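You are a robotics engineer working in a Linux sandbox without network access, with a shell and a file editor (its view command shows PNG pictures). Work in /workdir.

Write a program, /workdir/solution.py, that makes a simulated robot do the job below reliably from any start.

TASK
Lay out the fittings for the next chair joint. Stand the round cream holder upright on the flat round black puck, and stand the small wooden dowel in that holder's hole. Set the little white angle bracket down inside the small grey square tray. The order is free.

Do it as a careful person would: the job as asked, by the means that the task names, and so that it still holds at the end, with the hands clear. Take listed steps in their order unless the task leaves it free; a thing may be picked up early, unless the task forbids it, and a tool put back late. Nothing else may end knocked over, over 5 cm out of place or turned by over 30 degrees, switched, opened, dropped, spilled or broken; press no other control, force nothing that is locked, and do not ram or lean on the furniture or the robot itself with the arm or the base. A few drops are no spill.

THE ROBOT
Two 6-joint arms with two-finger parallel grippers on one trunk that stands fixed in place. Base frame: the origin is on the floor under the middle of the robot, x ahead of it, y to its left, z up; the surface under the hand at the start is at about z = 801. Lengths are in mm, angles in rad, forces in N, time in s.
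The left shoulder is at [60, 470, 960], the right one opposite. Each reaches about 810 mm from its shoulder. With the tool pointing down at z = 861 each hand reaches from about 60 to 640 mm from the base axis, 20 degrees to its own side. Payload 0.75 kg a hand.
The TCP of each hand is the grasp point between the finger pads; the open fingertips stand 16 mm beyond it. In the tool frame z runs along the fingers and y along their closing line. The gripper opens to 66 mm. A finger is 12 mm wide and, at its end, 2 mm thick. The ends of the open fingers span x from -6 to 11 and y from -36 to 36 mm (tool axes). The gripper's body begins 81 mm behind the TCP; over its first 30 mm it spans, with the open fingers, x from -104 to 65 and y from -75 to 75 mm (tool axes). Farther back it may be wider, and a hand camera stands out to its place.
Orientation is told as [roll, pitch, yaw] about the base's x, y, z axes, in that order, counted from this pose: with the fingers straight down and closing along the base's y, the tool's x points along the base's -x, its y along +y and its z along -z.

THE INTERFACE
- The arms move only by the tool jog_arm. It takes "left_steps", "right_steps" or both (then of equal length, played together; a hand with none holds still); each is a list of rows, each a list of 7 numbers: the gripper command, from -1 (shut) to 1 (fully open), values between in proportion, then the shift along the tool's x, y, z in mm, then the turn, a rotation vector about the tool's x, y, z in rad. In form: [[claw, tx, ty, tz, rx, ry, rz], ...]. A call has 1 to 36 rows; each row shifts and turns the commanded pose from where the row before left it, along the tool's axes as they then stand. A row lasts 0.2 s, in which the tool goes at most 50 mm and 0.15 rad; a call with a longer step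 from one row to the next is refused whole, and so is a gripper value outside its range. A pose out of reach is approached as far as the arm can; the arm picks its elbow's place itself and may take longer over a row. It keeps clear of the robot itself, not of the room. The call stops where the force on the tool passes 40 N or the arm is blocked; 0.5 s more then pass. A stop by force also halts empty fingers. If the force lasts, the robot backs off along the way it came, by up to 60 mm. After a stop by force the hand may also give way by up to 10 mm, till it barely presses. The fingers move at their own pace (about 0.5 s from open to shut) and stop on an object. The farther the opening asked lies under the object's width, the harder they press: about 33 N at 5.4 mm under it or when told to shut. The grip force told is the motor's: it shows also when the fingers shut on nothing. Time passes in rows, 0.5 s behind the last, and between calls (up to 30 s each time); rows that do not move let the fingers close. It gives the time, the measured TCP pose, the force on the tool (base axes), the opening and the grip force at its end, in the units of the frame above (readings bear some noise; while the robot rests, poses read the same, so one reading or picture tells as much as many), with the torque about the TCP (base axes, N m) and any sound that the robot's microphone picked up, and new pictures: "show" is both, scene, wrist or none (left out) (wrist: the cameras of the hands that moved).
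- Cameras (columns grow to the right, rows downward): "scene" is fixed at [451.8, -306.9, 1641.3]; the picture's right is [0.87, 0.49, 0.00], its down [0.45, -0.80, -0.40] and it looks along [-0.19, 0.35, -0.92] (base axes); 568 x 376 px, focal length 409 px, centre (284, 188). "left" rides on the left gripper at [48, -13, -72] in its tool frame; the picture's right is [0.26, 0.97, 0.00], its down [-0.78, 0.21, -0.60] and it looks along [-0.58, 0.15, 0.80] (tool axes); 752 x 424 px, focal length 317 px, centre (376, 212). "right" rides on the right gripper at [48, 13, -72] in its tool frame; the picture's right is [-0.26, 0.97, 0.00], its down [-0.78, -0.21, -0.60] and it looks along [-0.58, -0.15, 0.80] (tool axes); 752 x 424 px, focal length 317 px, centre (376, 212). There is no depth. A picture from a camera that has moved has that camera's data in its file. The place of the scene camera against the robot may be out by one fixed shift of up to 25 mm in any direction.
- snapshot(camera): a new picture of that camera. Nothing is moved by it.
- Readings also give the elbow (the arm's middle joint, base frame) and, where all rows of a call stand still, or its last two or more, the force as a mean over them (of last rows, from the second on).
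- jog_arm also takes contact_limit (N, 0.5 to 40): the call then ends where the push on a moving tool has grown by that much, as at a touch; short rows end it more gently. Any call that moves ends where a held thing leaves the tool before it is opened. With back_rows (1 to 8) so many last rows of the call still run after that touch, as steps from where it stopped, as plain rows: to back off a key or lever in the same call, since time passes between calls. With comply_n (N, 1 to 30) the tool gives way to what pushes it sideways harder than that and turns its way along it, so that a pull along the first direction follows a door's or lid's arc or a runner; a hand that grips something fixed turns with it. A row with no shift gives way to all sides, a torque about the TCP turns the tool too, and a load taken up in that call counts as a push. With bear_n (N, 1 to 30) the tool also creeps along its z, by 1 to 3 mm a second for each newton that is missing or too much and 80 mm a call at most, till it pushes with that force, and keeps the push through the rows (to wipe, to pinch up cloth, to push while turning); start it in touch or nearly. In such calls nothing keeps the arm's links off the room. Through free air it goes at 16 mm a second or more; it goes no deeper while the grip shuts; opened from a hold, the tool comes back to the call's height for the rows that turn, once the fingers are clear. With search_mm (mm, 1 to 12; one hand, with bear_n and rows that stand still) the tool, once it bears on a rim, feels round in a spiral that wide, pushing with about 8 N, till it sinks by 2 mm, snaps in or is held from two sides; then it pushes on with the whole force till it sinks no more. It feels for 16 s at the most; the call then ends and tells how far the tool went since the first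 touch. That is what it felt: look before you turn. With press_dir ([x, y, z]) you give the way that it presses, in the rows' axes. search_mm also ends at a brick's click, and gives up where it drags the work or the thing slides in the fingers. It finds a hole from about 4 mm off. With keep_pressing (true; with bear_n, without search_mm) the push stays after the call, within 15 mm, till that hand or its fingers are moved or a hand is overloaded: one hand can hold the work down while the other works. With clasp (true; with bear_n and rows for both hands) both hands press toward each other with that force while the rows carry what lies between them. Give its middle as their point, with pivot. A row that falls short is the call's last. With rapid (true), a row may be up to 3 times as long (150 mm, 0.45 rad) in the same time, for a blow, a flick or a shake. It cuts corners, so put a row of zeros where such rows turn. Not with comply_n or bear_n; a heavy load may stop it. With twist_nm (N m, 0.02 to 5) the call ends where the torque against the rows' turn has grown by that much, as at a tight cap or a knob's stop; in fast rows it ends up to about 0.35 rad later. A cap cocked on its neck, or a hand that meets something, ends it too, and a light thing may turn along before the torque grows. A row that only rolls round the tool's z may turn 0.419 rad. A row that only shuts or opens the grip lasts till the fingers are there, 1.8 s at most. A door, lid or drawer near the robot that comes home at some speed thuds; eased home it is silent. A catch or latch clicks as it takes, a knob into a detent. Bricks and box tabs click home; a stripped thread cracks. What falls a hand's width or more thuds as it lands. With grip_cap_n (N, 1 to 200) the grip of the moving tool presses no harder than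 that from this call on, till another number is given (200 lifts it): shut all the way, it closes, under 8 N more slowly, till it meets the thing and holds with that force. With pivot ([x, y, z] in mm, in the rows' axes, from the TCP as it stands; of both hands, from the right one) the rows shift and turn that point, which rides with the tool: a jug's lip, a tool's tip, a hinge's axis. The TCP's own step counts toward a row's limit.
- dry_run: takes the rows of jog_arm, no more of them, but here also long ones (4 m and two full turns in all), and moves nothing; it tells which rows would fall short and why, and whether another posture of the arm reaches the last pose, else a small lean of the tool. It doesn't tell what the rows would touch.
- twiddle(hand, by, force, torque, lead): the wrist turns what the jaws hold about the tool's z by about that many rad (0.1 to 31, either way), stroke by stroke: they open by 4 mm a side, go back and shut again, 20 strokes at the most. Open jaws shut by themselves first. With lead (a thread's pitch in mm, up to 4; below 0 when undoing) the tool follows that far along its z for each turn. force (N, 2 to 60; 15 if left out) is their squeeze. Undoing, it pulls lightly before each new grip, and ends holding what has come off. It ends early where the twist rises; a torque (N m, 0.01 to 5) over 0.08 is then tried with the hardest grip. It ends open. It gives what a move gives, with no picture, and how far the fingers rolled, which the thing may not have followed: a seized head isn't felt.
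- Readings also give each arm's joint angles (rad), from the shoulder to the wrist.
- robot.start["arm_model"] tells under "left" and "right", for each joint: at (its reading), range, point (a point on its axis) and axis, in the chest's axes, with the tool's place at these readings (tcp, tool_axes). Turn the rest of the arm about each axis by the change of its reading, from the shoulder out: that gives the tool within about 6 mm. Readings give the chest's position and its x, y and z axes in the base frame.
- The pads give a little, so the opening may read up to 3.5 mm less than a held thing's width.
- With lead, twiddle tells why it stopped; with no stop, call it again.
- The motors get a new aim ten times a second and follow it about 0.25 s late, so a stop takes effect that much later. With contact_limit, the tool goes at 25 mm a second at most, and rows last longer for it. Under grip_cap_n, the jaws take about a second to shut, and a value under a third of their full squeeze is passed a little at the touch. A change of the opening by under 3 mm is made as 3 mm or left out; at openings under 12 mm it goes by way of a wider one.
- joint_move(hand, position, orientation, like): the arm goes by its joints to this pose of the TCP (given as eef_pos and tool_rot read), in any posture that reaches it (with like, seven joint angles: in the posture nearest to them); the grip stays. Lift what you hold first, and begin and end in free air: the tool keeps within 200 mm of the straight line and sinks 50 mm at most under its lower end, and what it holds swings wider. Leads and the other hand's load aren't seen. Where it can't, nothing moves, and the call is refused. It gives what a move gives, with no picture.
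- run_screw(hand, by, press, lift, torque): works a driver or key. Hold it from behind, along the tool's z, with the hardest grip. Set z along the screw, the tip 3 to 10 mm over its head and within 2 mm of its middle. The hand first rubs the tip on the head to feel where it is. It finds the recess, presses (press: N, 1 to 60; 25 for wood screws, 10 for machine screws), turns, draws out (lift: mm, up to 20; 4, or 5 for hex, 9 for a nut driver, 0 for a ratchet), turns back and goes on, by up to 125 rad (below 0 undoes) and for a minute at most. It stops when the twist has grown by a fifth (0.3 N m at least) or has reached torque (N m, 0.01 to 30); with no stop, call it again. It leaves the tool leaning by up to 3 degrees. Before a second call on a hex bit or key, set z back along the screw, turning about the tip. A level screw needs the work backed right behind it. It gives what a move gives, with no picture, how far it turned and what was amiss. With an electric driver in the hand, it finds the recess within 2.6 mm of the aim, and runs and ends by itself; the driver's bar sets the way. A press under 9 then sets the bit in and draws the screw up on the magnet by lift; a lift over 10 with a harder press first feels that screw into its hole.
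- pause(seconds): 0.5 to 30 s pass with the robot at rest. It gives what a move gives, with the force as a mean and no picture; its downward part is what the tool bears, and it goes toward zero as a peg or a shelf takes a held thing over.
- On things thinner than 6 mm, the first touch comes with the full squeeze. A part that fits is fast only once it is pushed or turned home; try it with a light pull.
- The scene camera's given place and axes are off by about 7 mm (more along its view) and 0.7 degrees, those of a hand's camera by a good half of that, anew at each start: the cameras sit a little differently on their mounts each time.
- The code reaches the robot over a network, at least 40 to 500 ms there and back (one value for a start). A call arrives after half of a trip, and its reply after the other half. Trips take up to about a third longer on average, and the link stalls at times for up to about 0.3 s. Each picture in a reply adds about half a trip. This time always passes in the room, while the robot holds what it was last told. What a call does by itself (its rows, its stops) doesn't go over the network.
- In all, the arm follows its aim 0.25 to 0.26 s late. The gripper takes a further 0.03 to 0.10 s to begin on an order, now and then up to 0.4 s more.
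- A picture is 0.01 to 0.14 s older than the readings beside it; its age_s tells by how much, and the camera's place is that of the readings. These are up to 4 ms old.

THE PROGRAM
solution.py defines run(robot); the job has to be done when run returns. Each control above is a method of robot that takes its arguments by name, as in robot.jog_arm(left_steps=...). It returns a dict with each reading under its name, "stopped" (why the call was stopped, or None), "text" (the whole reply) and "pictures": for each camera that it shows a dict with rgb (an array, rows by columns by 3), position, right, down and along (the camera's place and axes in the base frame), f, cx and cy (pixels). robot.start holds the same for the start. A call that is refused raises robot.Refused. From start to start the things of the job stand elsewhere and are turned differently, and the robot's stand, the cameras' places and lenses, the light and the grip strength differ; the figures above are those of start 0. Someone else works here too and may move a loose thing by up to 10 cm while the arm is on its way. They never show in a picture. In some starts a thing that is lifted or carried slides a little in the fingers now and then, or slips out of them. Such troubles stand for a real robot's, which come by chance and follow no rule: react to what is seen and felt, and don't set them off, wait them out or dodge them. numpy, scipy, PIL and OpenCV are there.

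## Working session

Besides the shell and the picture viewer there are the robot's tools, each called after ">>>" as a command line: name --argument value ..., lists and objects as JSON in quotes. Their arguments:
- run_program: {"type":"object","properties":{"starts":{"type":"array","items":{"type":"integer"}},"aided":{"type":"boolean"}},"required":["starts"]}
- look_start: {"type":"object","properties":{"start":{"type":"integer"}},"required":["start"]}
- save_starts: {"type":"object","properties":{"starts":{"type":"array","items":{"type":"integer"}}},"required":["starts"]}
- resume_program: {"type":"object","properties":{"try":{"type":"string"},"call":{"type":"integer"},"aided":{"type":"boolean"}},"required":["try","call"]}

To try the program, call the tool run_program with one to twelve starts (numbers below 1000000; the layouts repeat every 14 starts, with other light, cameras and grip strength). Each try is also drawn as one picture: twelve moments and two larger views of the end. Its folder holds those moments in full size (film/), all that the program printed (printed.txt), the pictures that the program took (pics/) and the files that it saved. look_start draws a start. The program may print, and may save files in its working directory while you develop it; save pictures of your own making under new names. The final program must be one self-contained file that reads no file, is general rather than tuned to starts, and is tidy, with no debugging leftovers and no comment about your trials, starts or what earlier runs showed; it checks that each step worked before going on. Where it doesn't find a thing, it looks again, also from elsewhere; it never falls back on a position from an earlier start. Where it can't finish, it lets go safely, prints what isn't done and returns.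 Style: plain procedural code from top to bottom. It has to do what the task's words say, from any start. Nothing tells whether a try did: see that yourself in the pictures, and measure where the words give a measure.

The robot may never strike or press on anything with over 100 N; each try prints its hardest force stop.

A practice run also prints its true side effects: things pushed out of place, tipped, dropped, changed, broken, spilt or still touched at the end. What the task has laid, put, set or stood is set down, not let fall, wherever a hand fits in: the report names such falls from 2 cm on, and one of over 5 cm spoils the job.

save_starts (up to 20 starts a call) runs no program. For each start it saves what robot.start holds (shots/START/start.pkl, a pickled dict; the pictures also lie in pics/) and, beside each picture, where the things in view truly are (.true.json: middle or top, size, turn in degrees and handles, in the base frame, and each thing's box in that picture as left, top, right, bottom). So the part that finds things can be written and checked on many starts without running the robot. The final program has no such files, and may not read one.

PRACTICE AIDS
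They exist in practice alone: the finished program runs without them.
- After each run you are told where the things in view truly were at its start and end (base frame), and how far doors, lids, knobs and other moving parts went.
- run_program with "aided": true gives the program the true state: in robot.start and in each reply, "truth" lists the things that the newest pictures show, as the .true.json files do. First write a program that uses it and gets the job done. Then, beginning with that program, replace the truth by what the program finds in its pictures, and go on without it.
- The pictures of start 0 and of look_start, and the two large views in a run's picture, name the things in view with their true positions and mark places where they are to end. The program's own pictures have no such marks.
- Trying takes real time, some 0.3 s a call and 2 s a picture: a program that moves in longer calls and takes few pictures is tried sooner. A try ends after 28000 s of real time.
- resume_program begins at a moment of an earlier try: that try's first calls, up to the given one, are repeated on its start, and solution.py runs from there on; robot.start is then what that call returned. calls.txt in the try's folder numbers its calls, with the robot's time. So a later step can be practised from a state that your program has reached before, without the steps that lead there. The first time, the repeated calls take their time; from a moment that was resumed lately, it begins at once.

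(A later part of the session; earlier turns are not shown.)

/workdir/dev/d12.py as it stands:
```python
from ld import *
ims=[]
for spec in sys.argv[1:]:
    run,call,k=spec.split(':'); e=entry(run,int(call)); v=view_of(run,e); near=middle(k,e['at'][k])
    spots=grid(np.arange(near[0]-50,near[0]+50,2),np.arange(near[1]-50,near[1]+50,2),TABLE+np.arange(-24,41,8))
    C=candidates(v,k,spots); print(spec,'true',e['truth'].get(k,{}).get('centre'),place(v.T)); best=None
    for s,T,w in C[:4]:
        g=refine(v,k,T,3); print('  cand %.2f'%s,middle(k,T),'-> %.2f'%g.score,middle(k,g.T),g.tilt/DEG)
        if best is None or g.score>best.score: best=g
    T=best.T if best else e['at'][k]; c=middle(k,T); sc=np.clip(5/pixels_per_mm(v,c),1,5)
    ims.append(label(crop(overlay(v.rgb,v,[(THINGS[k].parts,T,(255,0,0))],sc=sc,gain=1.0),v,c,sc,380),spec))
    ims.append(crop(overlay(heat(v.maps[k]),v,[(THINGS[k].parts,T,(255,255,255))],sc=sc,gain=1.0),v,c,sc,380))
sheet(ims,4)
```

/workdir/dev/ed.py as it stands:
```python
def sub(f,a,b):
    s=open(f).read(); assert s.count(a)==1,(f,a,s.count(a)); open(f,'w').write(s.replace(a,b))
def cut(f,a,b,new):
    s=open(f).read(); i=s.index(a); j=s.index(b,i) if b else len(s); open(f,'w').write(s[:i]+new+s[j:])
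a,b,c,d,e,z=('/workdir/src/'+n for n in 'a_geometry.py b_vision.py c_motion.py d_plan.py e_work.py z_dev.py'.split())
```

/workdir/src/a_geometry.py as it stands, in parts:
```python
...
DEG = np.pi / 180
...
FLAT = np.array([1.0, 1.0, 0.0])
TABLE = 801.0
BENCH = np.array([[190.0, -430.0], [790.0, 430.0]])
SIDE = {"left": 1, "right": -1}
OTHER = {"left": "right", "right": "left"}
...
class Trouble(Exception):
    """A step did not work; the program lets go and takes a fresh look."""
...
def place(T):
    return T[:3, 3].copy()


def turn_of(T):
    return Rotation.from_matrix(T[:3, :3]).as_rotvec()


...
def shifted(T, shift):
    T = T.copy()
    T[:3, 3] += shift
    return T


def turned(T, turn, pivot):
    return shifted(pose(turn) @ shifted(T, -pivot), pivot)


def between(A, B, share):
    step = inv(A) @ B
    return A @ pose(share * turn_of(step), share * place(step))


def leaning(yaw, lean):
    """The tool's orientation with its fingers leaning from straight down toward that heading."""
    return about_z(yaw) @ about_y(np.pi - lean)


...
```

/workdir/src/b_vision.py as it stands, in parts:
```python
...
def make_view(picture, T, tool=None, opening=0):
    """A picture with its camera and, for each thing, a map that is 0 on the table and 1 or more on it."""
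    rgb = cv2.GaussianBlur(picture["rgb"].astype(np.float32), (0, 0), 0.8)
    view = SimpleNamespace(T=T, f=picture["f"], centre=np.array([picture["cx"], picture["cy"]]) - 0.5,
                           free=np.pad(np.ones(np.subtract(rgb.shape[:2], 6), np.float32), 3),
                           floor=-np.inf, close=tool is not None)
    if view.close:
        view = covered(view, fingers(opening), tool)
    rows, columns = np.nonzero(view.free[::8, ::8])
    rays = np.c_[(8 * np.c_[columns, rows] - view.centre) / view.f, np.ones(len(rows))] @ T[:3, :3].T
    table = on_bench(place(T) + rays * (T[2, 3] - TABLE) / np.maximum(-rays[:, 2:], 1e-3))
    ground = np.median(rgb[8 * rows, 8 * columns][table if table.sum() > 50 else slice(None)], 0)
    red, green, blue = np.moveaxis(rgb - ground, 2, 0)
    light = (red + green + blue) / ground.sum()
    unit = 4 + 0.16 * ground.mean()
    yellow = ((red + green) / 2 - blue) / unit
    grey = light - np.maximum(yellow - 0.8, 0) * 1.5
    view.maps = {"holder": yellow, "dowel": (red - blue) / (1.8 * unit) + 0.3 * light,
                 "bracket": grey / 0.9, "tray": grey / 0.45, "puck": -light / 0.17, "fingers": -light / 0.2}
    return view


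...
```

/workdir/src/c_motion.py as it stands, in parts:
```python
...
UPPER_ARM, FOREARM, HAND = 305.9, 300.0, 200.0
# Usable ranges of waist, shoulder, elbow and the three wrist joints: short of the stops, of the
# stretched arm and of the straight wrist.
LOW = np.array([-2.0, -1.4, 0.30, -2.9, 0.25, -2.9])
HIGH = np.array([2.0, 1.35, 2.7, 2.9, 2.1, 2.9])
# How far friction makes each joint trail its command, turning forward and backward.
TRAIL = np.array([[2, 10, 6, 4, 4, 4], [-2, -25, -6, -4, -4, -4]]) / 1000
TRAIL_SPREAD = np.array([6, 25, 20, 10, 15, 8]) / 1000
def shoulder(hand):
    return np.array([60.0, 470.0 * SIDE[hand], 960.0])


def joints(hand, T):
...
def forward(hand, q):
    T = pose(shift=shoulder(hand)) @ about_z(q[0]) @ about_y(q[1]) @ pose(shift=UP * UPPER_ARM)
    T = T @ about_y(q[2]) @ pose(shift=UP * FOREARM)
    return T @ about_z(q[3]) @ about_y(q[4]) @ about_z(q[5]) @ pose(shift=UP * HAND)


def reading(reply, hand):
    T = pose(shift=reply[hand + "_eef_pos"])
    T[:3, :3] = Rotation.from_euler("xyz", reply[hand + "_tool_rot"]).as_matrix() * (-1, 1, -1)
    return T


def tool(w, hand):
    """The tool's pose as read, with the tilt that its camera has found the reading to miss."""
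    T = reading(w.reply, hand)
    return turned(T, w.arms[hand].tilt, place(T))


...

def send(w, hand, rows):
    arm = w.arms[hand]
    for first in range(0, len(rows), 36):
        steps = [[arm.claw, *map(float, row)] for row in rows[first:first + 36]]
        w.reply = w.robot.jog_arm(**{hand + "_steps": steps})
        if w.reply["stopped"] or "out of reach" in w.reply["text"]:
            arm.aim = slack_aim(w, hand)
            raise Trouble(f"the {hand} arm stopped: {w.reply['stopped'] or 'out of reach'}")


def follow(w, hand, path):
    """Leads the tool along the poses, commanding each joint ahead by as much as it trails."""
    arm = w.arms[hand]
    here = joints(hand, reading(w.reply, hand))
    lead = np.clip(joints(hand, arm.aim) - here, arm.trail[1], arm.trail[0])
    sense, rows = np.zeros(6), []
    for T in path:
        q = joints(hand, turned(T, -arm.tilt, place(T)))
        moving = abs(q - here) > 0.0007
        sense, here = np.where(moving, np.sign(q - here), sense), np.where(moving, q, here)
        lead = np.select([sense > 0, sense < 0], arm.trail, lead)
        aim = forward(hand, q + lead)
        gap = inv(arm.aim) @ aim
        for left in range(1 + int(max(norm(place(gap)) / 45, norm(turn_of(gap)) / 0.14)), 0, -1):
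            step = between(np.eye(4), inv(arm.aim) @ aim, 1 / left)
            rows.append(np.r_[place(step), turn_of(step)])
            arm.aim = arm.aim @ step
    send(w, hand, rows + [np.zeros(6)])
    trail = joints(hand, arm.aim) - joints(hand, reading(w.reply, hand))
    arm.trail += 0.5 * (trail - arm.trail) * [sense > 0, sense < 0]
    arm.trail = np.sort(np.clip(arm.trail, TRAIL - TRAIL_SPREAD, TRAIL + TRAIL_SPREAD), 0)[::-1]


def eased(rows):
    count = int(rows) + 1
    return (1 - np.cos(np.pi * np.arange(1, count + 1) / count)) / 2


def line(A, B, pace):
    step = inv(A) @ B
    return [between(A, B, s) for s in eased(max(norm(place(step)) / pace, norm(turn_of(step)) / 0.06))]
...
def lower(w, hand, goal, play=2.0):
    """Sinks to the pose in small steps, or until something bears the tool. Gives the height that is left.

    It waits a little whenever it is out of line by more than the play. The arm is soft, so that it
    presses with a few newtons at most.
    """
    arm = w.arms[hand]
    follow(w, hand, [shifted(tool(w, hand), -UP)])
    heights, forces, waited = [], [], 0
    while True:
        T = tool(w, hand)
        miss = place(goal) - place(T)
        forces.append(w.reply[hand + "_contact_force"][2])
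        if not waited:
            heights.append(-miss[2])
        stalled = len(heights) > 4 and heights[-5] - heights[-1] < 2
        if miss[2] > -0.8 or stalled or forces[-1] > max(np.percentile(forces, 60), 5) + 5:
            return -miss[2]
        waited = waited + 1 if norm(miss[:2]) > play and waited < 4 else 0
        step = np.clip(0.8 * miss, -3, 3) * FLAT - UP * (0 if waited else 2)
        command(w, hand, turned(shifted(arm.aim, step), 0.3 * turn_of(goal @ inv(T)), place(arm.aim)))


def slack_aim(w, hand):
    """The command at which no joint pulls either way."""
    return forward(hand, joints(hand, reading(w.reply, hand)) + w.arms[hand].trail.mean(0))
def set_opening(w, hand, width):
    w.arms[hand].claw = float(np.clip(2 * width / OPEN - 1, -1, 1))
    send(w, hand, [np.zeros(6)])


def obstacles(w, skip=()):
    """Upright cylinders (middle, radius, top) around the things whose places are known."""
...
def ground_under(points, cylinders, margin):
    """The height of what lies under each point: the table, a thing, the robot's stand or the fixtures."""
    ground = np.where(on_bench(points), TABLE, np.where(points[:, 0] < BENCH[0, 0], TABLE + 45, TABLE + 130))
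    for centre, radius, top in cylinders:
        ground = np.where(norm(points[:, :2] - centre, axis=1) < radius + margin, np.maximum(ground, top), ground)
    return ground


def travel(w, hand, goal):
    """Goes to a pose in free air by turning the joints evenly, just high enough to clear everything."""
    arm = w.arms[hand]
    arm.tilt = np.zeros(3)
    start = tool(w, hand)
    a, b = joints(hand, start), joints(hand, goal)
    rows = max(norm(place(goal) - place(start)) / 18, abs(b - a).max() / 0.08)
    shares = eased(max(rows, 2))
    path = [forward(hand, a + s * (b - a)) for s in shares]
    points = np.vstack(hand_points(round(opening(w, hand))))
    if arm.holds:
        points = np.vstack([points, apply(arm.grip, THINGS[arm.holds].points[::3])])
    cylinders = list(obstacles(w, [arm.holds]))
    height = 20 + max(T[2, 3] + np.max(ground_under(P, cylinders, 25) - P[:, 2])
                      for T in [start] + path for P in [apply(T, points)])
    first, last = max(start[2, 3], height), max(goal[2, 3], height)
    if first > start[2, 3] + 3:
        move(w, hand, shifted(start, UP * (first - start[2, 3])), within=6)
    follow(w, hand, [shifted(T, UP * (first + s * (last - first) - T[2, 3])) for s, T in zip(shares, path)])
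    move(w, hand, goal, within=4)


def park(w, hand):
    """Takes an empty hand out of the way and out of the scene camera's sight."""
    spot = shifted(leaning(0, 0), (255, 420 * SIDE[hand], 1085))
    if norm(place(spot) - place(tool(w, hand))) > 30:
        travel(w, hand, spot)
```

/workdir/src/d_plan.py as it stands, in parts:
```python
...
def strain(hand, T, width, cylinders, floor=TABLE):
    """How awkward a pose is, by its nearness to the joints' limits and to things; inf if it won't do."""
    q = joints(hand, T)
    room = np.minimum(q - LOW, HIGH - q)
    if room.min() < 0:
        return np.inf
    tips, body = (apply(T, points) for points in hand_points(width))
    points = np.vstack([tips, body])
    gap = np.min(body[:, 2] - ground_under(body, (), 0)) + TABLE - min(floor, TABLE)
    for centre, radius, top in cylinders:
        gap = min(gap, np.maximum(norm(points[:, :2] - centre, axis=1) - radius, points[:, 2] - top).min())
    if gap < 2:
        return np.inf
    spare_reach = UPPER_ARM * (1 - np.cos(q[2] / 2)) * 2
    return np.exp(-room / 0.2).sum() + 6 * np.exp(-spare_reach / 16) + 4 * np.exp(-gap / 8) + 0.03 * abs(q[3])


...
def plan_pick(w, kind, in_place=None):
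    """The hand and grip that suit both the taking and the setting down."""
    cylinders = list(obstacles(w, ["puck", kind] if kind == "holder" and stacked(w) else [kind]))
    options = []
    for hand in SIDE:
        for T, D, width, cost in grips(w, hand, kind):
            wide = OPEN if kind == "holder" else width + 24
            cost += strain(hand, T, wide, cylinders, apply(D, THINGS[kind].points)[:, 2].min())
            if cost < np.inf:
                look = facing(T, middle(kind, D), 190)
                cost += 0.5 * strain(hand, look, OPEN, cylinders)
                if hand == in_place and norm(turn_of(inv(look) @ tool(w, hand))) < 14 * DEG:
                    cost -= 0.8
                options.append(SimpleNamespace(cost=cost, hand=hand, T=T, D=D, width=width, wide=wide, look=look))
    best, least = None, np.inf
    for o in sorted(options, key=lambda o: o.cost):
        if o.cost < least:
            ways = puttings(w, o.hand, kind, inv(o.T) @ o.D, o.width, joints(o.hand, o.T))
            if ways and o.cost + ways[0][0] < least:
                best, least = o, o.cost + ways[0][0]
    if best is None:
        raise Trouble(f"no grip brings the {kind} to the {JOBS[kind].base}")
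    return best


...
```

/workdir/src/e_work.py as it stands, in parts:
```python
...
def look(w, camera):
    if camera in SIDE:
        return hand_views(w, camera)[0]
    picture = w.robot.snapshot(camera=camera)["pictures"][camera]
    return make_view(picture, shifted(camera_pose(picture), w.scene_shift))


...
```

View /workdir/m.png

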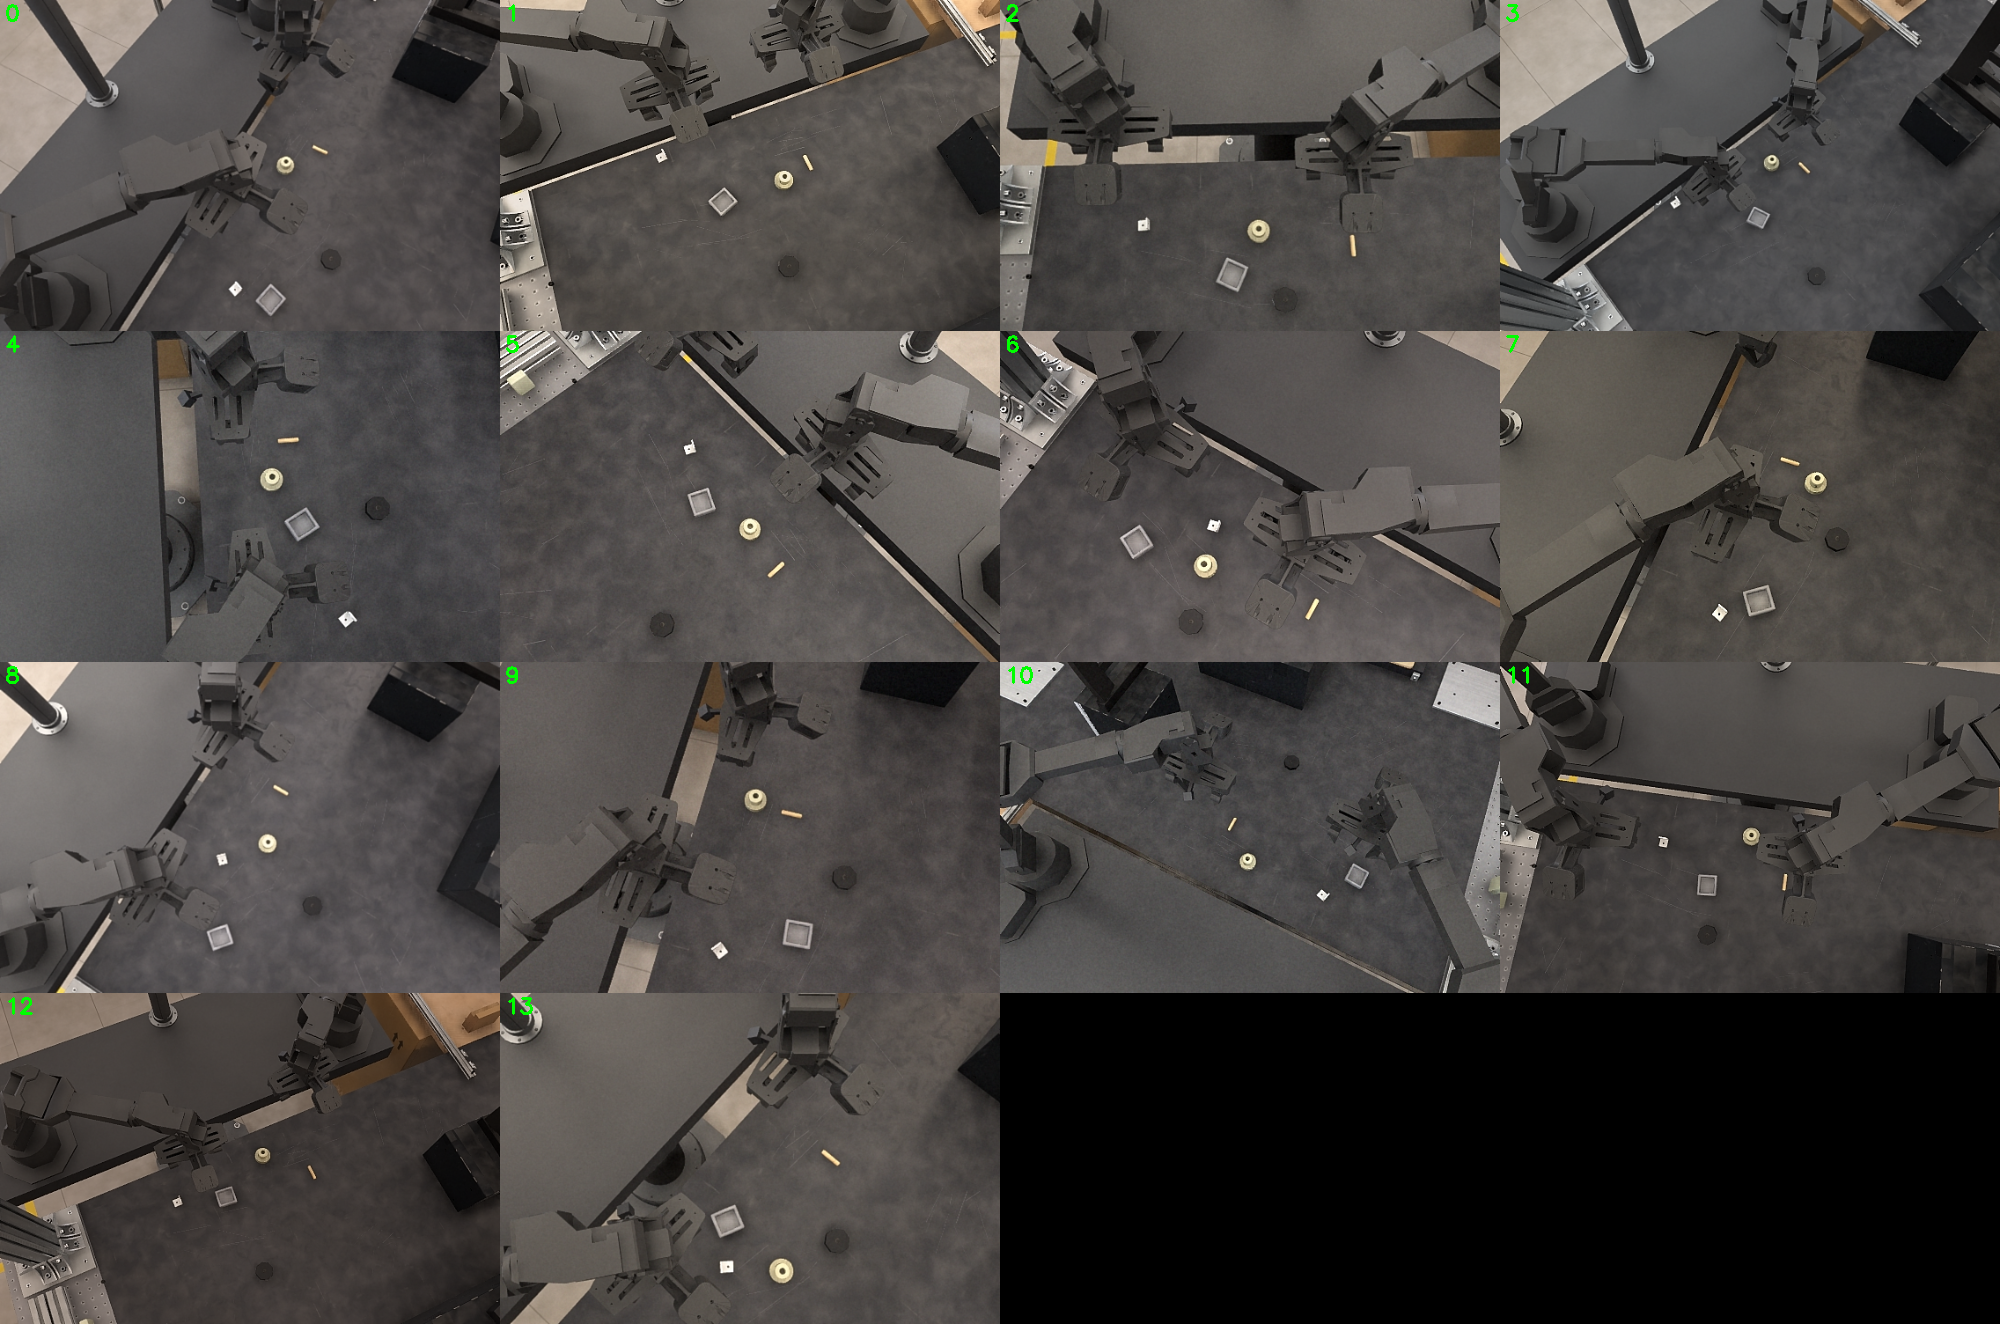

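```bash
cd /workdir; grep -h -A3 -i "stopped\|out of reach\|force on" runs/01[3-5]*/dev.txt | grep -i "force\|reach\|Trying" | cut -c1-420 | head -50
```

```text
   #166 t=284 r 29 p [ 281.8 -402.3 1079.5] F [-2.9  5.2  3.6] w 66.1 stopped in row 7 (right hand): the force on the tool passed its limit at 42 N (the readings are from after the stop); the commanded pose is now the measured one travel<inspect<next_job -0.1, 0.1, 959.8]
stopped in row 7 (right hand): the force on the tool passed its limit at 42 N (the readings are from after the stop); the commanded pose is now the measured one
Trying again: the right arm stopped: stopped in row 7 (right hand): the force on the tool passed its limit at 42 N (the readings are from after the stop); the commanded pose is now the measured one.
   #171 t=294 r 29 p [ 281.6 -402.8 1078. ] F [-5.3  4.9  3.7] w 66.1 stopped in row 7 (right hand): the force on the tool passed its limit at 44 N (the readings are from after the stop); the commanded pose is now the measured one travel<inspect<next_job 0.1, -0.0, 959.8]
stopped in row 7 (right hand): the force on the tool passed its limit at 44 N (the readings are from after the stop); the commanded pose is now the measured one
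Trying again: the right arm stopped: stopped in row 7 (right hand): the force on the tool passed its limit at 44 N (the readings are from after the stop); the commanded pose is now the measured one.
   #177 t=305 r 29 p [ 279.6 -407.9 1081.7] F [-3.7  2.7  6. ] w 66.1 stopped in row 7 (right hand): the force on the tool passed its limit at 47 N (the readings are from after the stop); the commanded pose is now the measured one travel<inspect<next_job [0.0, 0.1, 959.8]
stopped in row 7 (right hand): the force on the tool passed its limit at 47 N (the readings are from after the stop); the commanded pose is now the measured one
Trying again: the right arm stopped: stopped in row 7 (right hand): the force on the tool passed its limit at 47 N (the readings are from after the stop); the commanded pose is now the measured one.
   #179 t=311 r 28 p [ 283.1 -403.  1082.5] F [2.5 3.8 4.3] w 66.1 stopped in row 5 (right hand): the force on the tool passed its limit at 40 N (the readings are from after the stop); the commanded pose is now the measured one travel<inspect<next_job 0.0, -0.0, 959.8]
stopped in row 5 (right hand): the force on the tool passed its limit at 40 N (the readings are from after the stop); the commanded pose is now the measured one
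Trying again: the right arm stopped: stopped in row 5 (right hand): the force on the tool passed its limit at 40 N (the readings are from after the stop); the commanded pose is now the measured one.
   #183 t=320 r 29 p [ 278.  -407.  1078.7] F [2.4 2.5 5.2] w 66.1 stopped in row 7 (right hand): the force on the tool passed its limit at 43 N (the readings are from after the stop); the commanded pose is now the measured one travel<inspect<next_job 0.1, -0.0, 959.8]
stopped in row 7 (right hand): the force on the tool passed its limit at 43 N (the readings are from after the stop); the commanded pose is now the measured one
Trying again: the right arm stopped: stopped in row 7 (right hand): the force on the tool passed its limit at 43 N (the readings are from after the stop); the commanded pose is now the measured one.
   #185 t=326 r 27 p [ 285.  -401.7 1079.1] F [0.8 2.2 2. ] w 66.1 stopped in row 5 (right hand): the force on the tool passed its limit at 40 N (the readings are from after the stop); the commanded pose is now the measured one travel<inspect<next_job 0.0, -0.0, 959.8]
stopped in row 5 (right hand): the force on the tool passed its limit at 40 N (the readings are from after the stop); the commanded pose is now the measured one
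Trying again: the right arm stopped: stopped in row 5 (right hand): the force on the tool passed its limit at 40 N (the readings are from after the stop); the commanded pose is now the measured one.
   #189 t=335 r 29 p [ 294.6 -394.3 1069.6] F [ 4.2  3.  -2.1] w 66.1 stopped in row 7 (right hand): the force on the tool passed its limit at 40 N (the readings are from after the stop); the commanded pose is now the measured one travel<inspect<next_job st position: [0.0, -0.1, 959.8]
stopped in row 7 (right hand): the force on the tool passed its limit at 40 N (the readings are from after the stop); the commanded pose is now the measured one
Trying again: the right arm stopped: stopped in row 7 (right hand): the force on the tool passed its limit at 40 N (the readings are from after the stop); the commanded pose is now the measured one.
   #195 t=347 r 30 p [ 292.8 -396.8 1077.2] F [11.1  4.2  5.6] w 66.1 stopped in row 9 (right hand): the force on the tool passed its limit at 40 N (the readings are from after the stop); the commanded pose is now the measured one travel<inspect<next_job st position: [0.1, -0.1, 959.8]
stopped in row 9 (right hand): the force on the tool passed its limit at 40 N (the readings are from after the stop); the commanded pose is now the measured one
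Trying again: the right arm stopped: stopped in row 9 (right hand): the force on the tool passed its limit at 40 N (the readings are from after the stop); the commanded pose is now the measured one.
   #6 t=15 r 25 p [ 286.7 -389.9 1072.3] F [ 6.9  2.9 -0.7] w 66.0 stopped in row 7 (right hand): the force on the tool passed its limit at 46 N (the readings are from after the stop); the commanded pose is now the measured one travel<inspect<next_job tion: [0.0, -0.1, 960.0]
stopped in row 7 (right hand): the force on the tool passed its limit at 46 N (the readings are from after the stop); the commanded pose is now the measured one
Trying again: the right arm stopped: stopped in row 7 (right hand): the force on the tool passed its limit at 46 N (the readings are from after the stop); the commanded pose is now the measured one.
   #309 t=525 r  4 p [630.5 -41.5 868.8] F [-30.3 -17.8   0.5] w 24.6 stopped in row 3 (right hand): the force on the tool passed its limit at 40 N (the readings are from after the stop); the commanded pose is now the measured one move<put 43]
stopped in row 3 (right hand): the force on the tool passed its limit at 40 N (the readings are from after the stop); the commanded pose is now the measured one
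Trying again: the right arm stopped: stopped in row 3 (right hand): the force on the tool passed its limit at 40 N (the readings are from after the stop); the commanded pose is now the measured one.
   #398 t=688 l 10 p [535.5  91.9 929.5] F [ 4.  -3.1  6.1] w 65.9 stopped in row 6 (right hand): the force on the tool passed its limit at 40 N (the readings are from after the stop); the commanded pose is now the measured one move<travel<park 65]
stopped in row 6 (right hand): the force on the tool passed its limit at 40 N (the readings are from after the stop); the commanded pose is now the measured one
Trying again: the left arm stopped: stopped in row 6 (right hand): the force on the tool passed its limit at 40 N (the readings are from after the stop); the commanded pose is now the measured one.
Trying again: the right arm stopped: out of reach.
```

```bash
cd /workdir/dev; python3 - <<'E'
from ed import *
sub(c,'''# Usable ranges of waist, shoulder, elbow and the three wrist joints: short of the stops, of the
# stretched arm and of the straight wrist.
LOW = np.array([-2.0, -1.4, 0.30, -2.9, 0.25, -2.9])
HIGH = np.array([2.0, 1.35, 2.7, 2.9, 2.1, 2.9])''','''SPAN = 600.0
# Usable ranges of waist (counted inward), shoulder, elbow and the three wrist joints: short of the
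# fixtures beside the bench, of the stops, of the stretched arm and of the straight wrist.
LOW = np.array([0.3, -1.4, 0.30, -2.9, 0.25, -2.9])
HIGH = np.array([2.0, 1.35, 2.7, 2.9, 2.1, 2.9])''')
sub(c,'''def reading(reply, hand):''','''def within_reach(hand, T):
    """The pose, drawn toward the shoulder if the arm is too short for it."""
    wrist = place(T) - HAND * T[:3, 2] - shoulder(hand)
    return shifted(T, -wrist * FLAT * max(1 - np.sqrt(max(SPAN ** 2 - wrist[2] ** 2, 0)) / norm(wrist[:2]), 0))


def reading(reply, hand):''')
cut(c,'def send(','def eased(','''def send(w, hand, rows):
    """Plays the rows. Gives False if they were cut short because a stretched arm took its friction for a force."""
    for first in range(0, len(rows), 36):
        steps = [[w.arms[hand].claw, *map(float, row)] for row in rows[first:first + 36]]
        w.reply = w.robot.jog_arm(**{hand + "_steps": steps})
        if w.reply["stopped"]:
            named = OTHER[hand] if OTHER[hand] in w.reply["stopped"] else hand
            for halted in (hand, named):
                w.arms[halted].aim = reading(w.reply, halted)
            if "force" not in w.reply["stopped"] or joints(named, reading(w.reply, named))[2] > 1.0:
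                raise Trouble(w.reply["stopped"])
            return False
    return True


def rows_along(w, hand, path):
    """Rows that command each joint ahead of the path by as much as it trails, and the way each turns last."""
    arm = w.arms[hand]
    here = joints(hand, reading(w.reply, hand))
    lead = np.clip(joints(hand, arm.aim) - here, arm.trail[1], arm.trail[0])
    sense, rows = np.zeros(6), []
    for T in path:
        q = joints(hand, within_reach(hand, turned(T, -arm.tilt, place(T))))
        moving = abs(q - here) > 0.0007
        sense, here = np.where(moving, np.sign(q - here), sense), np.where(moving, q, here)
        lead = np.select([sense > 0, sense < 0], arm.trail, lead)
        aim = forward(hand, q + lead)
        gap = inv(arm.aim) @ aim
        for left in range(1 + int(max(norm(place(gap)) / 45, norm(turn_of(gap)) / 0.14)), 0, -1):
            step = between(np.eye(4), inv(arm.aim) @ aim, 1 / left)
            rows.append(np.r_[place(step), turn_of(step)])
            arm.aim = arm.aim @ step
    return rows + [np.zeros(6)], sense


def follow(w, hand, path):
    """Leads the tool along the poses, and learns from where it ends how far the joints trail."""
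    arm = w.arms[hand]
    for _ in range(3):
        rows, sense = rows_along(w, hand, path)
        if send(w, hand, rows):
            break
        path = path[np.argmin([norm(place(T) - place(tool(w, hand))) for T in path]):]
    else:
        raise Trouble(f"the {hand} arm keeps being stopped")
    q = joints(hand, reading(w.reply, hand))
    # More trail than friction accounts for means that the robot's command is not the one kept here.
    trail = np.clip(joints(hand, arm.aim) - q, TRAIL[1] - 1.3 * TRAIL_SPREAD, TRAIL[0] + 1.3 * TRAIL_SPREAD)
    arm.aim = forward(hand, q + trail)
    arm.trail += 0.5 * (trail - arm.trail) * [sense > 0, sense < 0]
    arm.trail = np.sort(np.clip(arm.trail, TRAIL - TRAIL_SPREAD, TRAIL + TRAIL_SPREAD), 0)[::-1]


''')
sub(c,'''    while True:
        T = tool(w, hand)''','''    for _ in range(120):
        T = tool(w, hand)''')
sub(c,'''            return -miss[2]
        waited''','''            break
        waited''')
sub(c,'''place(arm.aim)))


def slack''','''place(arm.aim)))
    return -miss[2]


def slack''')
sub(c,'''    send(w, hand, [np.zeros(6)])


def obst''','''    if not any(send(w, hand, [np.zeros(6)]) for _ in range(3)):
        raise Trouble(f"the {hand} fingers keep being stopped")


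def obst''')
sub(c,'TABLE + 45, TABLE + 130))','TABLE + 45, TABLE + 170))')
sub(c,'''    height = 20 + max(T[2, 3] + np.max(ground_under(P, cylinders, 25) - P[:, 2])''','''    # Anywhere on the way a thing may stand that was not there at the last look.
    unseen = TABLE + (35 if arm.holds else 60)
    height = 20 + max(T[2, 3] + np.max(np.maximum(ground_under(P, cylinders, 25), unseen) - P[:, 2])''')
sub(c,'''    spot = shifted(leaning(0, 0), (255, 420 * SIDE[hand], 1085))''','''    spot = shifted(leaning(-90 * DEG * SIDE[hand], 0), (60, 250 * SIDE[hand], 1060))''')
sub(d,'''    q = joints(hand, T)
    room''','''    q = joints(hand, T) * (-SIDE[hand], 1, 1, 1, 1, 1)
    room''')
sub(d,'''    if gap < 2:
        return np.inf''','''    if gap < 2 or abs(points[:, 1]).max() > BENCH[1, 1]:
        return np.inf''')
sub(e,'''    for hand in SIDE:
        park(w, hand)
    view = look(w, "scene")''','''    park_both(w)
    view = look(w, "scene")''')
sub(e,'''    for hand in SIDE:
        park(w, hand)
    for kind in w.undone''','''    park_both(w)
    for kind in w.undone''')
open(c,'a').write('''

def park_both(w):
    for hand in sorted(SIDE, key=lambda hand: joints(hand, tool(w, hand))[2]):
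        park(w, hand)
''')
E
cat t_plan.py; sed -n 1,60p t_scene.py
```

```text
from ld import *
def world(s,hand0=None):
    r=dict(pickle.load(open(f'../shots/{s}/start.pkl','rb')))
    w=SimpleNamespace(reply=r,arms={h:SimpleNamespace(tilt=np.zeros(3),holds=None,mount=inv(rd(r,h))@camera_pose(r['pictures'][h])) for h in SIDE},at={},way={},from_scene={})
    for k,t in truth_of(s).items():
        yaw=t['yaw']*DEG+(np.pi/2 if k=='dowel' else 0); w.at[k]=shifted(about_z(yaw)@THINGS[k].rests[0],[*t['centre'][:2],801]); w.way[k]=0
    return w
def desc(h,T): 
    q=joints(h,T); z=T[:3,2]; yaw=heading(T[:,1])-np.pi/2; lean=np.arctan2(z[:2]@[np.cos(yaw),np.sin(yaw)],-z[2])
    return f"{h[0]} yaw {np.angle(np.exp(1j*yaw))/DEG:4.0f} lean {lean/DEG:3.0f} q {q.round(1)}"
def setpose(w,h,T,wd):
    w.reply[h+'_eef_pos']=place(T); w.reply[h+'_tool_rot']=Rotation.from_matrix(T[:3,:3]*(-1,1,-1)).as_euler('xyz'); w.reply[h+'_grip_width']=wd
if __name__=='__main__':
  for s in range(14):
    w=world(s); print('layout',s)
    for k in JOBS:
        t=time.time(); p=plan_pick(w,k); t1=time.time(); a=w.arms[p.hand]; a.grip=inv(p.T)@p.D; setpose(w,p.hand,p.T,p.width)
        u=plan_put(w,p.hand,k); T=seat(w,k,u.yaw)@inv(a.grip); o=OTHER[p.hand]
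        print(f"  {k:7s} {t1-t:.1f}+{time.time()-t1:.1f}s c={p.cost:.1f}",desc(p.hand,p.T),'->',desc(p.hand,T),*(['| post',desc(o,u.post)[:20],int(norm(apply(u.post,LENS)-place(T)))] if JOBS[k].watched else []),(place(u.aside)-place(T)).round())
        if k=='dowel': del w.at[k]
        else: w.at[k]=seat(w,k,u.yaw)
from ld import *
res={k:[] for k in THINGS}; bad=[]
for s in range(int(sys.argv[1]),int(sys.argv[2])):
    r=pickle.load(open(f'../shots/{s}/start.pkl','rb')); p=r['pictures']['scene']; v=make_view(p,camera_pose(p)); tr=truth_of(s)
    for k in (sys.argv[3:] or THINGS):
        t=time.time(); f=find(v,k); dt=time.time()-t
        tt=tr.get(k) or truth_of(s%14).get(k)
        if f is None: print(s,k,'none',k in tr); d=np.array([99,99]); 
        else:
            d=middle(k,f.T)[:2]-tt['centre'][:2]; res[k].append([f.score,norm(d),dt,f.way])
        if f is None or norm(d)>45 or f.score<.8:
            if f: print(s,k,'score',round(f.score,2),d,'visible',k in tr,f.way)
            im=overlay(p['rgb'],v,[(THINGS[k].parts,f.T,(255,0,0))] if f else [],sc=3,gain=1.3)
            for c in ([tt['centre']]+([middle(k,f.T)] if f and norm(d)>45 else [])):
                u=(project(v,np.array(c,float))*3).astype(int).clip(0,[1700,1120]); bad.append(label(np.pad(im,((100,100),(100,100),(0,0)))[u[1]:u[1]+200,u[0]:u[0]+200].copy(),f'{s} {k} {f.score if f else 0:.2f}'))
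for k in (sys.argv[3:] or res): print(k); print(np.percentile(res[k],[0,5,50,95,100],axis=0))
if bad: sheet(bad[:60],10)
```

```bash
cd /workdir/dev; python3 - <<'E'
from ed import *
sub(c,'(60, 250 * SIDE[hand], 1060)','(50, 250 * SIDE[hand], 1020)')
sub(b,'''    view.maps = {"holder": yellow, "dowel": (red - blue) / (1.8 * unit) + 0.3 * light,''','''    # Where the picture is overexposed, cream and wood lose their colour.
    glare = np.clip((rgb[..., :2].min(2) - 205) / 20, 0, 2)
    view.maps = {"holder": np.maximum(yellow, glare), "dowel": (red - blue) / (1.8 * unit) + 0.3 * (light + glare),''')
E
python3 d12.py 015_start13:209:holder 015_start17:40:holder 015_start15:11:dowel 015_start15:19:holder 015_start13:245:holder 015_start10:253:bracket; python3 t_plan.py | cut -c1-200
```

```text
015_start13:209:holder true [495.0, -26.0, 819.0] [ 494.46 -233.99  899.73]
  cand 0.80 [497.93 -43.1  826.5 ] -> 0.68 [497.87 -32.78 822.34] [ 1.26 -0.52  0.  ]
  cand 0.60 [495.93 -55.1  834.5 ] -> 0.72 [497.5  -36.07 824.02] [ 1.56 -0.94 -0.  ]
  cand 0.58 [497.93   0.9  818.5 ] -> 0.37 [498.53  -0.43 819.71] [-4.62 -2.94  0.  ]
  cand 0.46 [501.93  -9.1  810.5 ] -> 0.27 [497.5  -12.06 813.  ] [0.43 0.27 0.  ]
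015_start17:40:holder true [309.0, 88.0, 819.0] [ 379.34 -119.51  934.74]
  cand 0.95 [316.58  84.69 834.5 ] -> 0.88 [316.74  87.79 833.06] [ 0.88  2.47 -0.  ]
  cand 0.79 [312.58 102.69 826.5 ] -> 0.69 [313.72  95.98 828.74] [ 1.43  2.66 -0.  ]
  cand 0.47 [298.58 136.69 818.5 ] -> 0.55 [301.57 138.97 814.81] [-8.45 -1.2  -0.  ]
  cand 0.43 [328.58  46.69 850.5 ] -> 0.20 [328.58  46.69 850.5 ] [0. 0. 0.]
015_start15:11:dowel true [380.0, 150.0, 805.0] [341.51 173.36 995.22]
  cand 0.96 [384.61 143.62 813.  ] -> 0.91 [385.37 142.39 806.79] [ 0.08 -0.26 -0.  ]
  cand 0.66 [400.61 137.62 781.  ] -> 0.76 [392.74 138.73 784.04] [-0.11 -1.05 -0.  ]
  cand 0.65 [386.61 137.62 781.  ] -> 0.31 [386.61 137.62 781.  ] [0. 0. 0.]
  cand 0.48 [372.61 151.62 845.  ] -> 0.35 [372.61 151.62 845.  ] [0. 0. 0.]
015_start15:19:holder true [400.0, 77.0, 819.0] [434.46 247.59 912.55]
  cand 0.98 [394.29  87.05 810.5 ] -> 0.89 [392.93  83.28 807.66] [ 1.44 -1.36 -0.  ]
  cand 0.66 [396.29 101.05 818.5 ] -> 0.90 [393.5   85.25 809.03] [ 1.19 -1.57 -0.  ]
  cand 0.52 [400.29 105.05 826.5 ] -> 0.89 [393.91  87.24 810.24] [ 0.32 -0.54 -0.  ]
  cand 0.52 [386.29  49.05 794.5 ] -> 0.35 [389.06  54.83 793.49] [ 3.6  -0.87  0.  ]
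015_start13:245:holder true [495.0, -26.0, 819.0] [ 492.03 -230.32  898.87]
  cand 0.86 [497.25 -41.42 826.5 ] -> 0.74 [496.97 -29.8  821.15] [-0.21 -1.54  0.  ]
  cand 0.59 [499.25  16.58 810.5 ] -> 0.44 [501.6   20.15 808.8 ] [-8.6  -3.85 -0.  ]
  cand 0.59 [495.25 -55.42 834.5 ] -> 0.76 [496.76 -34.09 823.17] [ 0.74 -1.37  0.  ]
  cand 0.53 [501.25  16.58 810.5 ] -> 0.43 [501.76  20.39 808.93] [-7.98 -4.6  -0.  ]
015_start10:253:bracket true [390.0, -258.0, 817.0] [ 400.96 -331.83  984.72]
  cand 0.90 [ 390.5  -257.21  804.  ] -> 0.71 [ 391.13 -259.01  804.88] [-1.   -0.92 -0.  ]
  cand 0.86 [ 390.5  -251.21  788.  ] -> 0.53 [ 390.39 -253.24  789.64] [ 4.06 -0.61  0.  ]
  cand 0.85 [ 390.5  -251.21  788.  ] -> 0.57 [ 388.51 -251.89  785.  ] [ 3.16 -1.59  0.  ]
  cand 0.83 [ 402.5  -275.21  811.  ] -> 0.73 [ 402.75 -277.1   813.5 ] [-1.74  3.59 -0.  ]
layout 0
  dowel   0.1+0.1s c=0.5 l yaw -180 lean -30 q [-1.   0.6  1.8  0.8  0.6  1.5] -> l yaw  -96 lean  60 q [-0.7  0.7  1.9 -1.7  0.8  2.4] | post r yaw   19 lean  40  248 [-88. 105.  42.]
  holder  0.8+0.1s c=0.4 r yaw   34 lean  30 q [ 1.2  0.9  1.1 -0.5  0.7  0.9] -> r yaw   12 lean  30 q [ 0.8  0.9  1.1 -0.4  0.7  0.8] | post l yaw  -81 lean  48  249 [-55. -89.  24.]
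  bracket 0.0+0.0s c=0.5 r yaw  -18 lean  10 q [ 0.7  0.5  1.8 -0.2  0.7  1.2] -> r yaw  -15 lean  10 q [ 0.6  0.6  1.5 -0.2  0.9  1. ] [18. 56. 52.]
layout 1
  dowel   0.0+0.1s c=0.4 l yaw -180 lean -30 q [-1.   0.6  1.8  0.8  0.6  1.5] -> l yaw    0 lean  60 q [-1.2  0.8  1.6  1.4  0.9 -2.2] | post r yaw  103 lean  40  246 [-94. -98.  42.]
  holder  0.7+0.1s c=0.6 l yaw   11 lean  45 q [-1.1  0.8  1.4  1.   1.  -1.9] -> l yaw  -58 lean  45 q [-0.6  1.1  0.8 -0.5  0.5  0.7] | post r yaw   27 lean  40  292 [ 14. 143.  24.]
  bracket 0.0+0.0s c=0.2 r yaw    7 lean  10 q [ 1.1  0.4  1.9 -0.2  0.7  1.2] -> r yaw   20 lean  10 q [ 0.9  0.8  1.2 -0.1  1.   0.6] [ -5. -84.  46.]
layout 2
  dowel   0.0+0.1s c=0.3 l yaw -180 lean -30 q [-1.   0.8  1.5  0.7  0.7  1.7] -> l yaw  -96 lean  60 q [-0.8  1.   1.1 -1.4  0.7  1.9] | post r yaw    4 lean  40  246 [-88. 104.  42.]
  holder  0.6+0.1s c=0.2 r yaw  -11 lean  30 q [ 1.   0.8  1.3 -0.6  0.9  1.6] -> r yaw   18 lean  30 q [ 0.8  1.   0.9 -0.3  0.8  0.7] | post l yaw  -77 lean  48  249 [-47. -95.  24.]
  bracket 0.0+0.0s c=0.7 r yaw    3 lean  10 q [ 0.5  0.4  2.  -0.1  0.6  0.6] -> r yaw   65 lean  10 q [ 0.7  0.9  1.1  0.1  1.  -0.5] [-52.  26.  52.]
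layout 3
  dowel   0.0+0.1s c=1.4 l yaw    0 lean -30 q [-0.6  1.1  0.9 -0.3  1.6 -0.6] -> l yaw -144 lean  60 q [-0.6  0.9  1.3 -1.   1.5  2.3] | post r yaw  111 lean  40  246 [ 19. 135.  42.]
  holder  0.7+0.1s c=0.8 r yaw  111 lean  45 q [ 0.9  1.   1.1  1.   0.8 -1.6] -> r yaw   44 lean  45 q [ 0.6  1.2  0.7  0.2  0.5 -0.3] | post l yaw  -57 lean  40  244 [ -22. -142.   24.]
  bracket 0.0+0.0s c=0.3 r yaw   -5 lean  10 q [ 1.1  0.4  2.  -0.3  0.7  1.4] -> r yaw   22 lean  10 q [ 0.9  0.9  1.  -0.1  1.   0.6] [ -2. -83.  46.]
layout 4
  dowel   0.0+0.1s c=0.7 l yaw -180 lean -30 q [-0.9  0.7  1.7  0.8  0.6  1.6] -> l yaw    0 lean  60 q [-1.2  0.8  1.6  1.4  1.  -2.2] | post r yaw  104 lean  40  246 [-95. -98.  42.]
  holder  0.8+0.1s c=0.6 l yaw   10 lean  45 q [-1.2  0.8  1.4  1.   1.  -2. ] -> l yaw  -48 lean  45 q [-0.7  1.1  0.8 -0.2  0.5  0.3] | post r yaw   57 lean  40  244 [-11. 143.  24.]
  bracket 0.0+0.0s c=0.8 r yaw  -56 lean  20 q [ 0.7  1.   1.  -0.4  1.2  1.8] -> r yaw   28 lean  20 q [ 0.9  1.   1.  -0.2  0.9  0.5] [ -0. -87.  40.]
layout 5
  dowel   0.1+0.1s c=0.4 l yaw -180 lean -30 q [-1.   0.6  1.8  0.8  0.6  1.5] -> l yaw  -12 lean  60 q [-1.3  0.7  1.7  1.6  0.8 -2.3] | post r yaw   90 lean  40  246 [-113.  -76.   42.]
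  holder  0.8+0.1s c=0.4 l yaw    6 lean  40 q [-1.2  0.8  1.4  0.9  0.9 -1.9] -> l yaw   -9 lean  40 q [-0.7  1.1  0.8  0.5  0.7 -0.9] | post r yaw   75 lean  48  248 [-95. 104.  24.]
  bracket 0.0+0.0s c=0.3 r yaw   66 lean  10 q [ 0.8  0.5  1.8  0.1  0.7 -0.4] -> r yaw   67 lean  10 q [ 0.9  0.9  1.2  0.1  1.  -0.3] [-52.  25.  53.]
layout 6
  dowel   0.0+0.1s c=0.4 l yaw -180 lean -30 q [-1.   0.6  1.8  0.8  0.6  1.5] -> l yaw  -96 lean  60 q [-0.7  1.   1.1 -1.4  0.8  1.9] | post r yaw    4 lean  40  246 [-88. 106.  42.]
  holder  0.6+0.1s c=0.3 r yaw    4 lean  30 q [ 1.   0.8  1.3 -0.6  0.8  1.3] -> r yaw   67 lean  30 q [ 0.7  1.   0.9  0.3  0.8 -0.7] | post l yaw  -18 lean  48  248 [ 42. -96.  24.]
  bracket 0.0+0.0s c=0.2 r yaw   14 lean  10 q [ 1.   0.7  1.4 -0.2  0.9  0.8] -> r yaw  -24 lean  10 q [ 0.7  0.7  1.4 -0.2  1.   1.2] [-61. -56.  46.]
layout 7
  dowel   0.0+0.1s c=0.4 l yaw -180 lean -30 q [-1.   0.6  1.8  0.8  0.6  1.5] -> l yaw  -12 lean  60 q [-1.   0.7  1.8  1.9  0.7 -2.4] | post r yaw   87 lean  40  245 [-113.  -77.   42.]
  holder  0.6+0.1s c=0.2 l yaw   18 lean  30 q [-0.9  0.8  1.3  0.6  0.9 -1.6] -> l yaw  -64 lean  30 q [-0.7  1.   0.9 -0.3  0.8  0.6] | post r yaw   17 lean  48  248 [37. 99. 24.]
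  bracket 0.0+0.0s c=1.0 r yaw  -18 lean  10 q [ 0.8  0.6  1.7 -0.2  0.8  1.3] -> r yaw  -54 lean  10 q [ 0.8  0.8  1.2 -0.2  1.2  1.8] [-80. -18.  46.]
layout 8
  dowel   0.0+0.1s c=0.4 l yaw -180 lean -30 q [-1.   0.6  1.8  0.8  0.6  1.5] -> l yaw  -96 lean  60 q [-0.6  0.9  1.4 -1.4  0.9  2.1] | post r yaw    8 lean  40  246 [-88. 104.  42.]
  holder  0.7+0.1s c=0.6 r yaw    8 lean  40 q [ 1.1  1.   1.1 -0.8  0.8  1.5] -> r yaw   12 lean  40 q [ 0.8  1.1  0.8 -0.6  0.7  0.9] | post l yaw  -75 lean  48  248 [ -89. -108.   24.]
  bracket 0.0+0.0s c=0.2 r yaw   46 lean  10 q [ 1.   0.7  1.4 -0.   0.8  0.2] -> r yaw  -40 lean  10 q [ 0.6  0.7  1.4 -0.2  1.   1.5] [-74. -37.  46.]
layout 9
  dowel   0.0+0.1s c=3.1 l yaw -180 lean -30 q [-1.   0.8  1.5  0.7  0.7  1.7] -> l yaw    0 lean  60 q [-1.3  0.7  1.8  1.4  1.  -2.4] | post r yaw  108 lean  40  247 [-94. -98.  42.]
  holder  0.7+0.1s c=0.4 l yaw    9 lean  40 q [-1.2  0.7  1.6  0.9  0.9 -2. ] -> l yaw  -61 lean  40 q [-0.7  1.1  0.8 -0.4  0.6  0.6] | post r yaw   14 lean  40  291 [ 23. 138.  24.]
  bracket 0.0+0.0s c=0.3 r yaw   51 lean  10 q [ 0.8  0.5  1.8  0.   0.7 -0.1] -> r yaw    4 lean  10 q [ 0.7  1.   1.  -0.1  1.1  0.7] [-28. -79.  46.]
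layout 10
  dowel   0.0+0.1s c=0.6 l yaw -180 lean -30 q [-1.1  0.7  1.6  0.7  0.7  1.5] -> l yaw -108 lean  60 q [-0.8  0.8  1.7 -1.5  0.9  2.3] | post r yaw    3 lean  40  247 [-64. 121.  42.]
  holder  0.8+0.1s c=0.7 l yaw -122 lean  45 q [-0.8  0.8  1.4 -1.   1.   2. ] -> l yaw  -39 lean  45 q [-0.6  1.2  0.6 -0.1  0.5  0.1] | post r yaw   56 lean  40  243 [-33. 140.  24.]
  bracket 0.0+0.0s c=0.2 r yaw  -18 lean  10 q [ 0.9  0.4  1.9 -0.2  0.8  1.4] -> r yaw   -6 lean  10 q [ 0.6  0.5  1.8 -0.2  0.7  0.8] [11. 76. 53.]
layout 11
  dowel   0.0+0.1s c=0.8 l yaw -180 lean -30 q [-1.1  0.7  1.6  0.7  0.7  1.5] -> l yaw -108 lean  60 q [-0.8  0.7  1.7 -1.6  0.9  2.3] | post r yaw    5 lean  40  248 [-64. 120.  42.]
  holder  0.8+0.1s c=0.3 r yaw  125 lean  30 q [ 0.9  0.8  1.3  0.6  0.9 -1.6] -> r yaw   12 lean  30 q [ 0.8  1.   1.  -0.4  0.8  0.8] | post l yaw  -79 lean  48  248 [-55. -91.  24.]
  bracket 0.0+0.0s c=0.4 r yaw   88 lean  10 q [ 0.7  0.4  1.9  0.2  0.7 -1. ] -> r yaw   94 lean  10 q [ 0.8  0.8  1.2  0.2  1.  -0.9] [-57.  -2.  53.]
layout 12
  dowel   0.0+0.1s c=1.6 l yaw -180 lean -38 q [-0.9  0.6  1.9  1.3  0.5  1.2] -> l yaw    0 lean  52 q [-1.3  0.7  1.7  1.2  0.9 -2.2] | post r yaw  109 lean  40  246 [-85. -98.  42.]
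  holder  0.8+0.1s c=1.0 r yaw  109 lean  45 q [ 0.9  1.   1.   0.9  0.8 -1.5] -> r yaw   46 lean  45 q [ 0.6  1.2  0.7  0.3  0.5 -0.4] | post l yaw  -57 lean  40  244 [ -16. -143.   24.]
  bracket 0.0+0.0s c=0.2 r yaw    0 lean  10 q [ 0.9  0.6  1.7 -0.2  0.8  1. ] -> r yaw   -5 lean  10 q [ 1.   1.   1.  -0.2  1.1  1.1] [-40. -72.  46.]
layout 13
  dowel   0.0+0.1s c=0.6 l yaw -180 lean -30 q [-0.8  0.6  1.8  0.9  0.5  1.6] -> l yaw  -84 lean  60 q [-0.6  1.   1.1 -1.4  0.7  1.8] | post r yaw   16 lean  40  245 [-107.   84.   42.]
  holder  0.3+0.1s c=1.0 l yaw  -34 lean  35 q [-0.9  1.1  0.9  0.3  0.6 -0.5] -> l yaw  -72 lean  35 q [-0.6  0.9  1.1 -0.6  0.7  1.1] | post r yaw   19 lean  48  248 [ 50. 110.  24.]
  bracket 0.0+0.0s c=0.5 r yaw  -47 lean  10 q [ 0.9  0.9  1.1 -0.2  1.2  1.8] -> r yaw  -26 lean  10 q [ 1.   0.9  1.  -0.2  1.2  1.6] [-55. -37.  46.]
```

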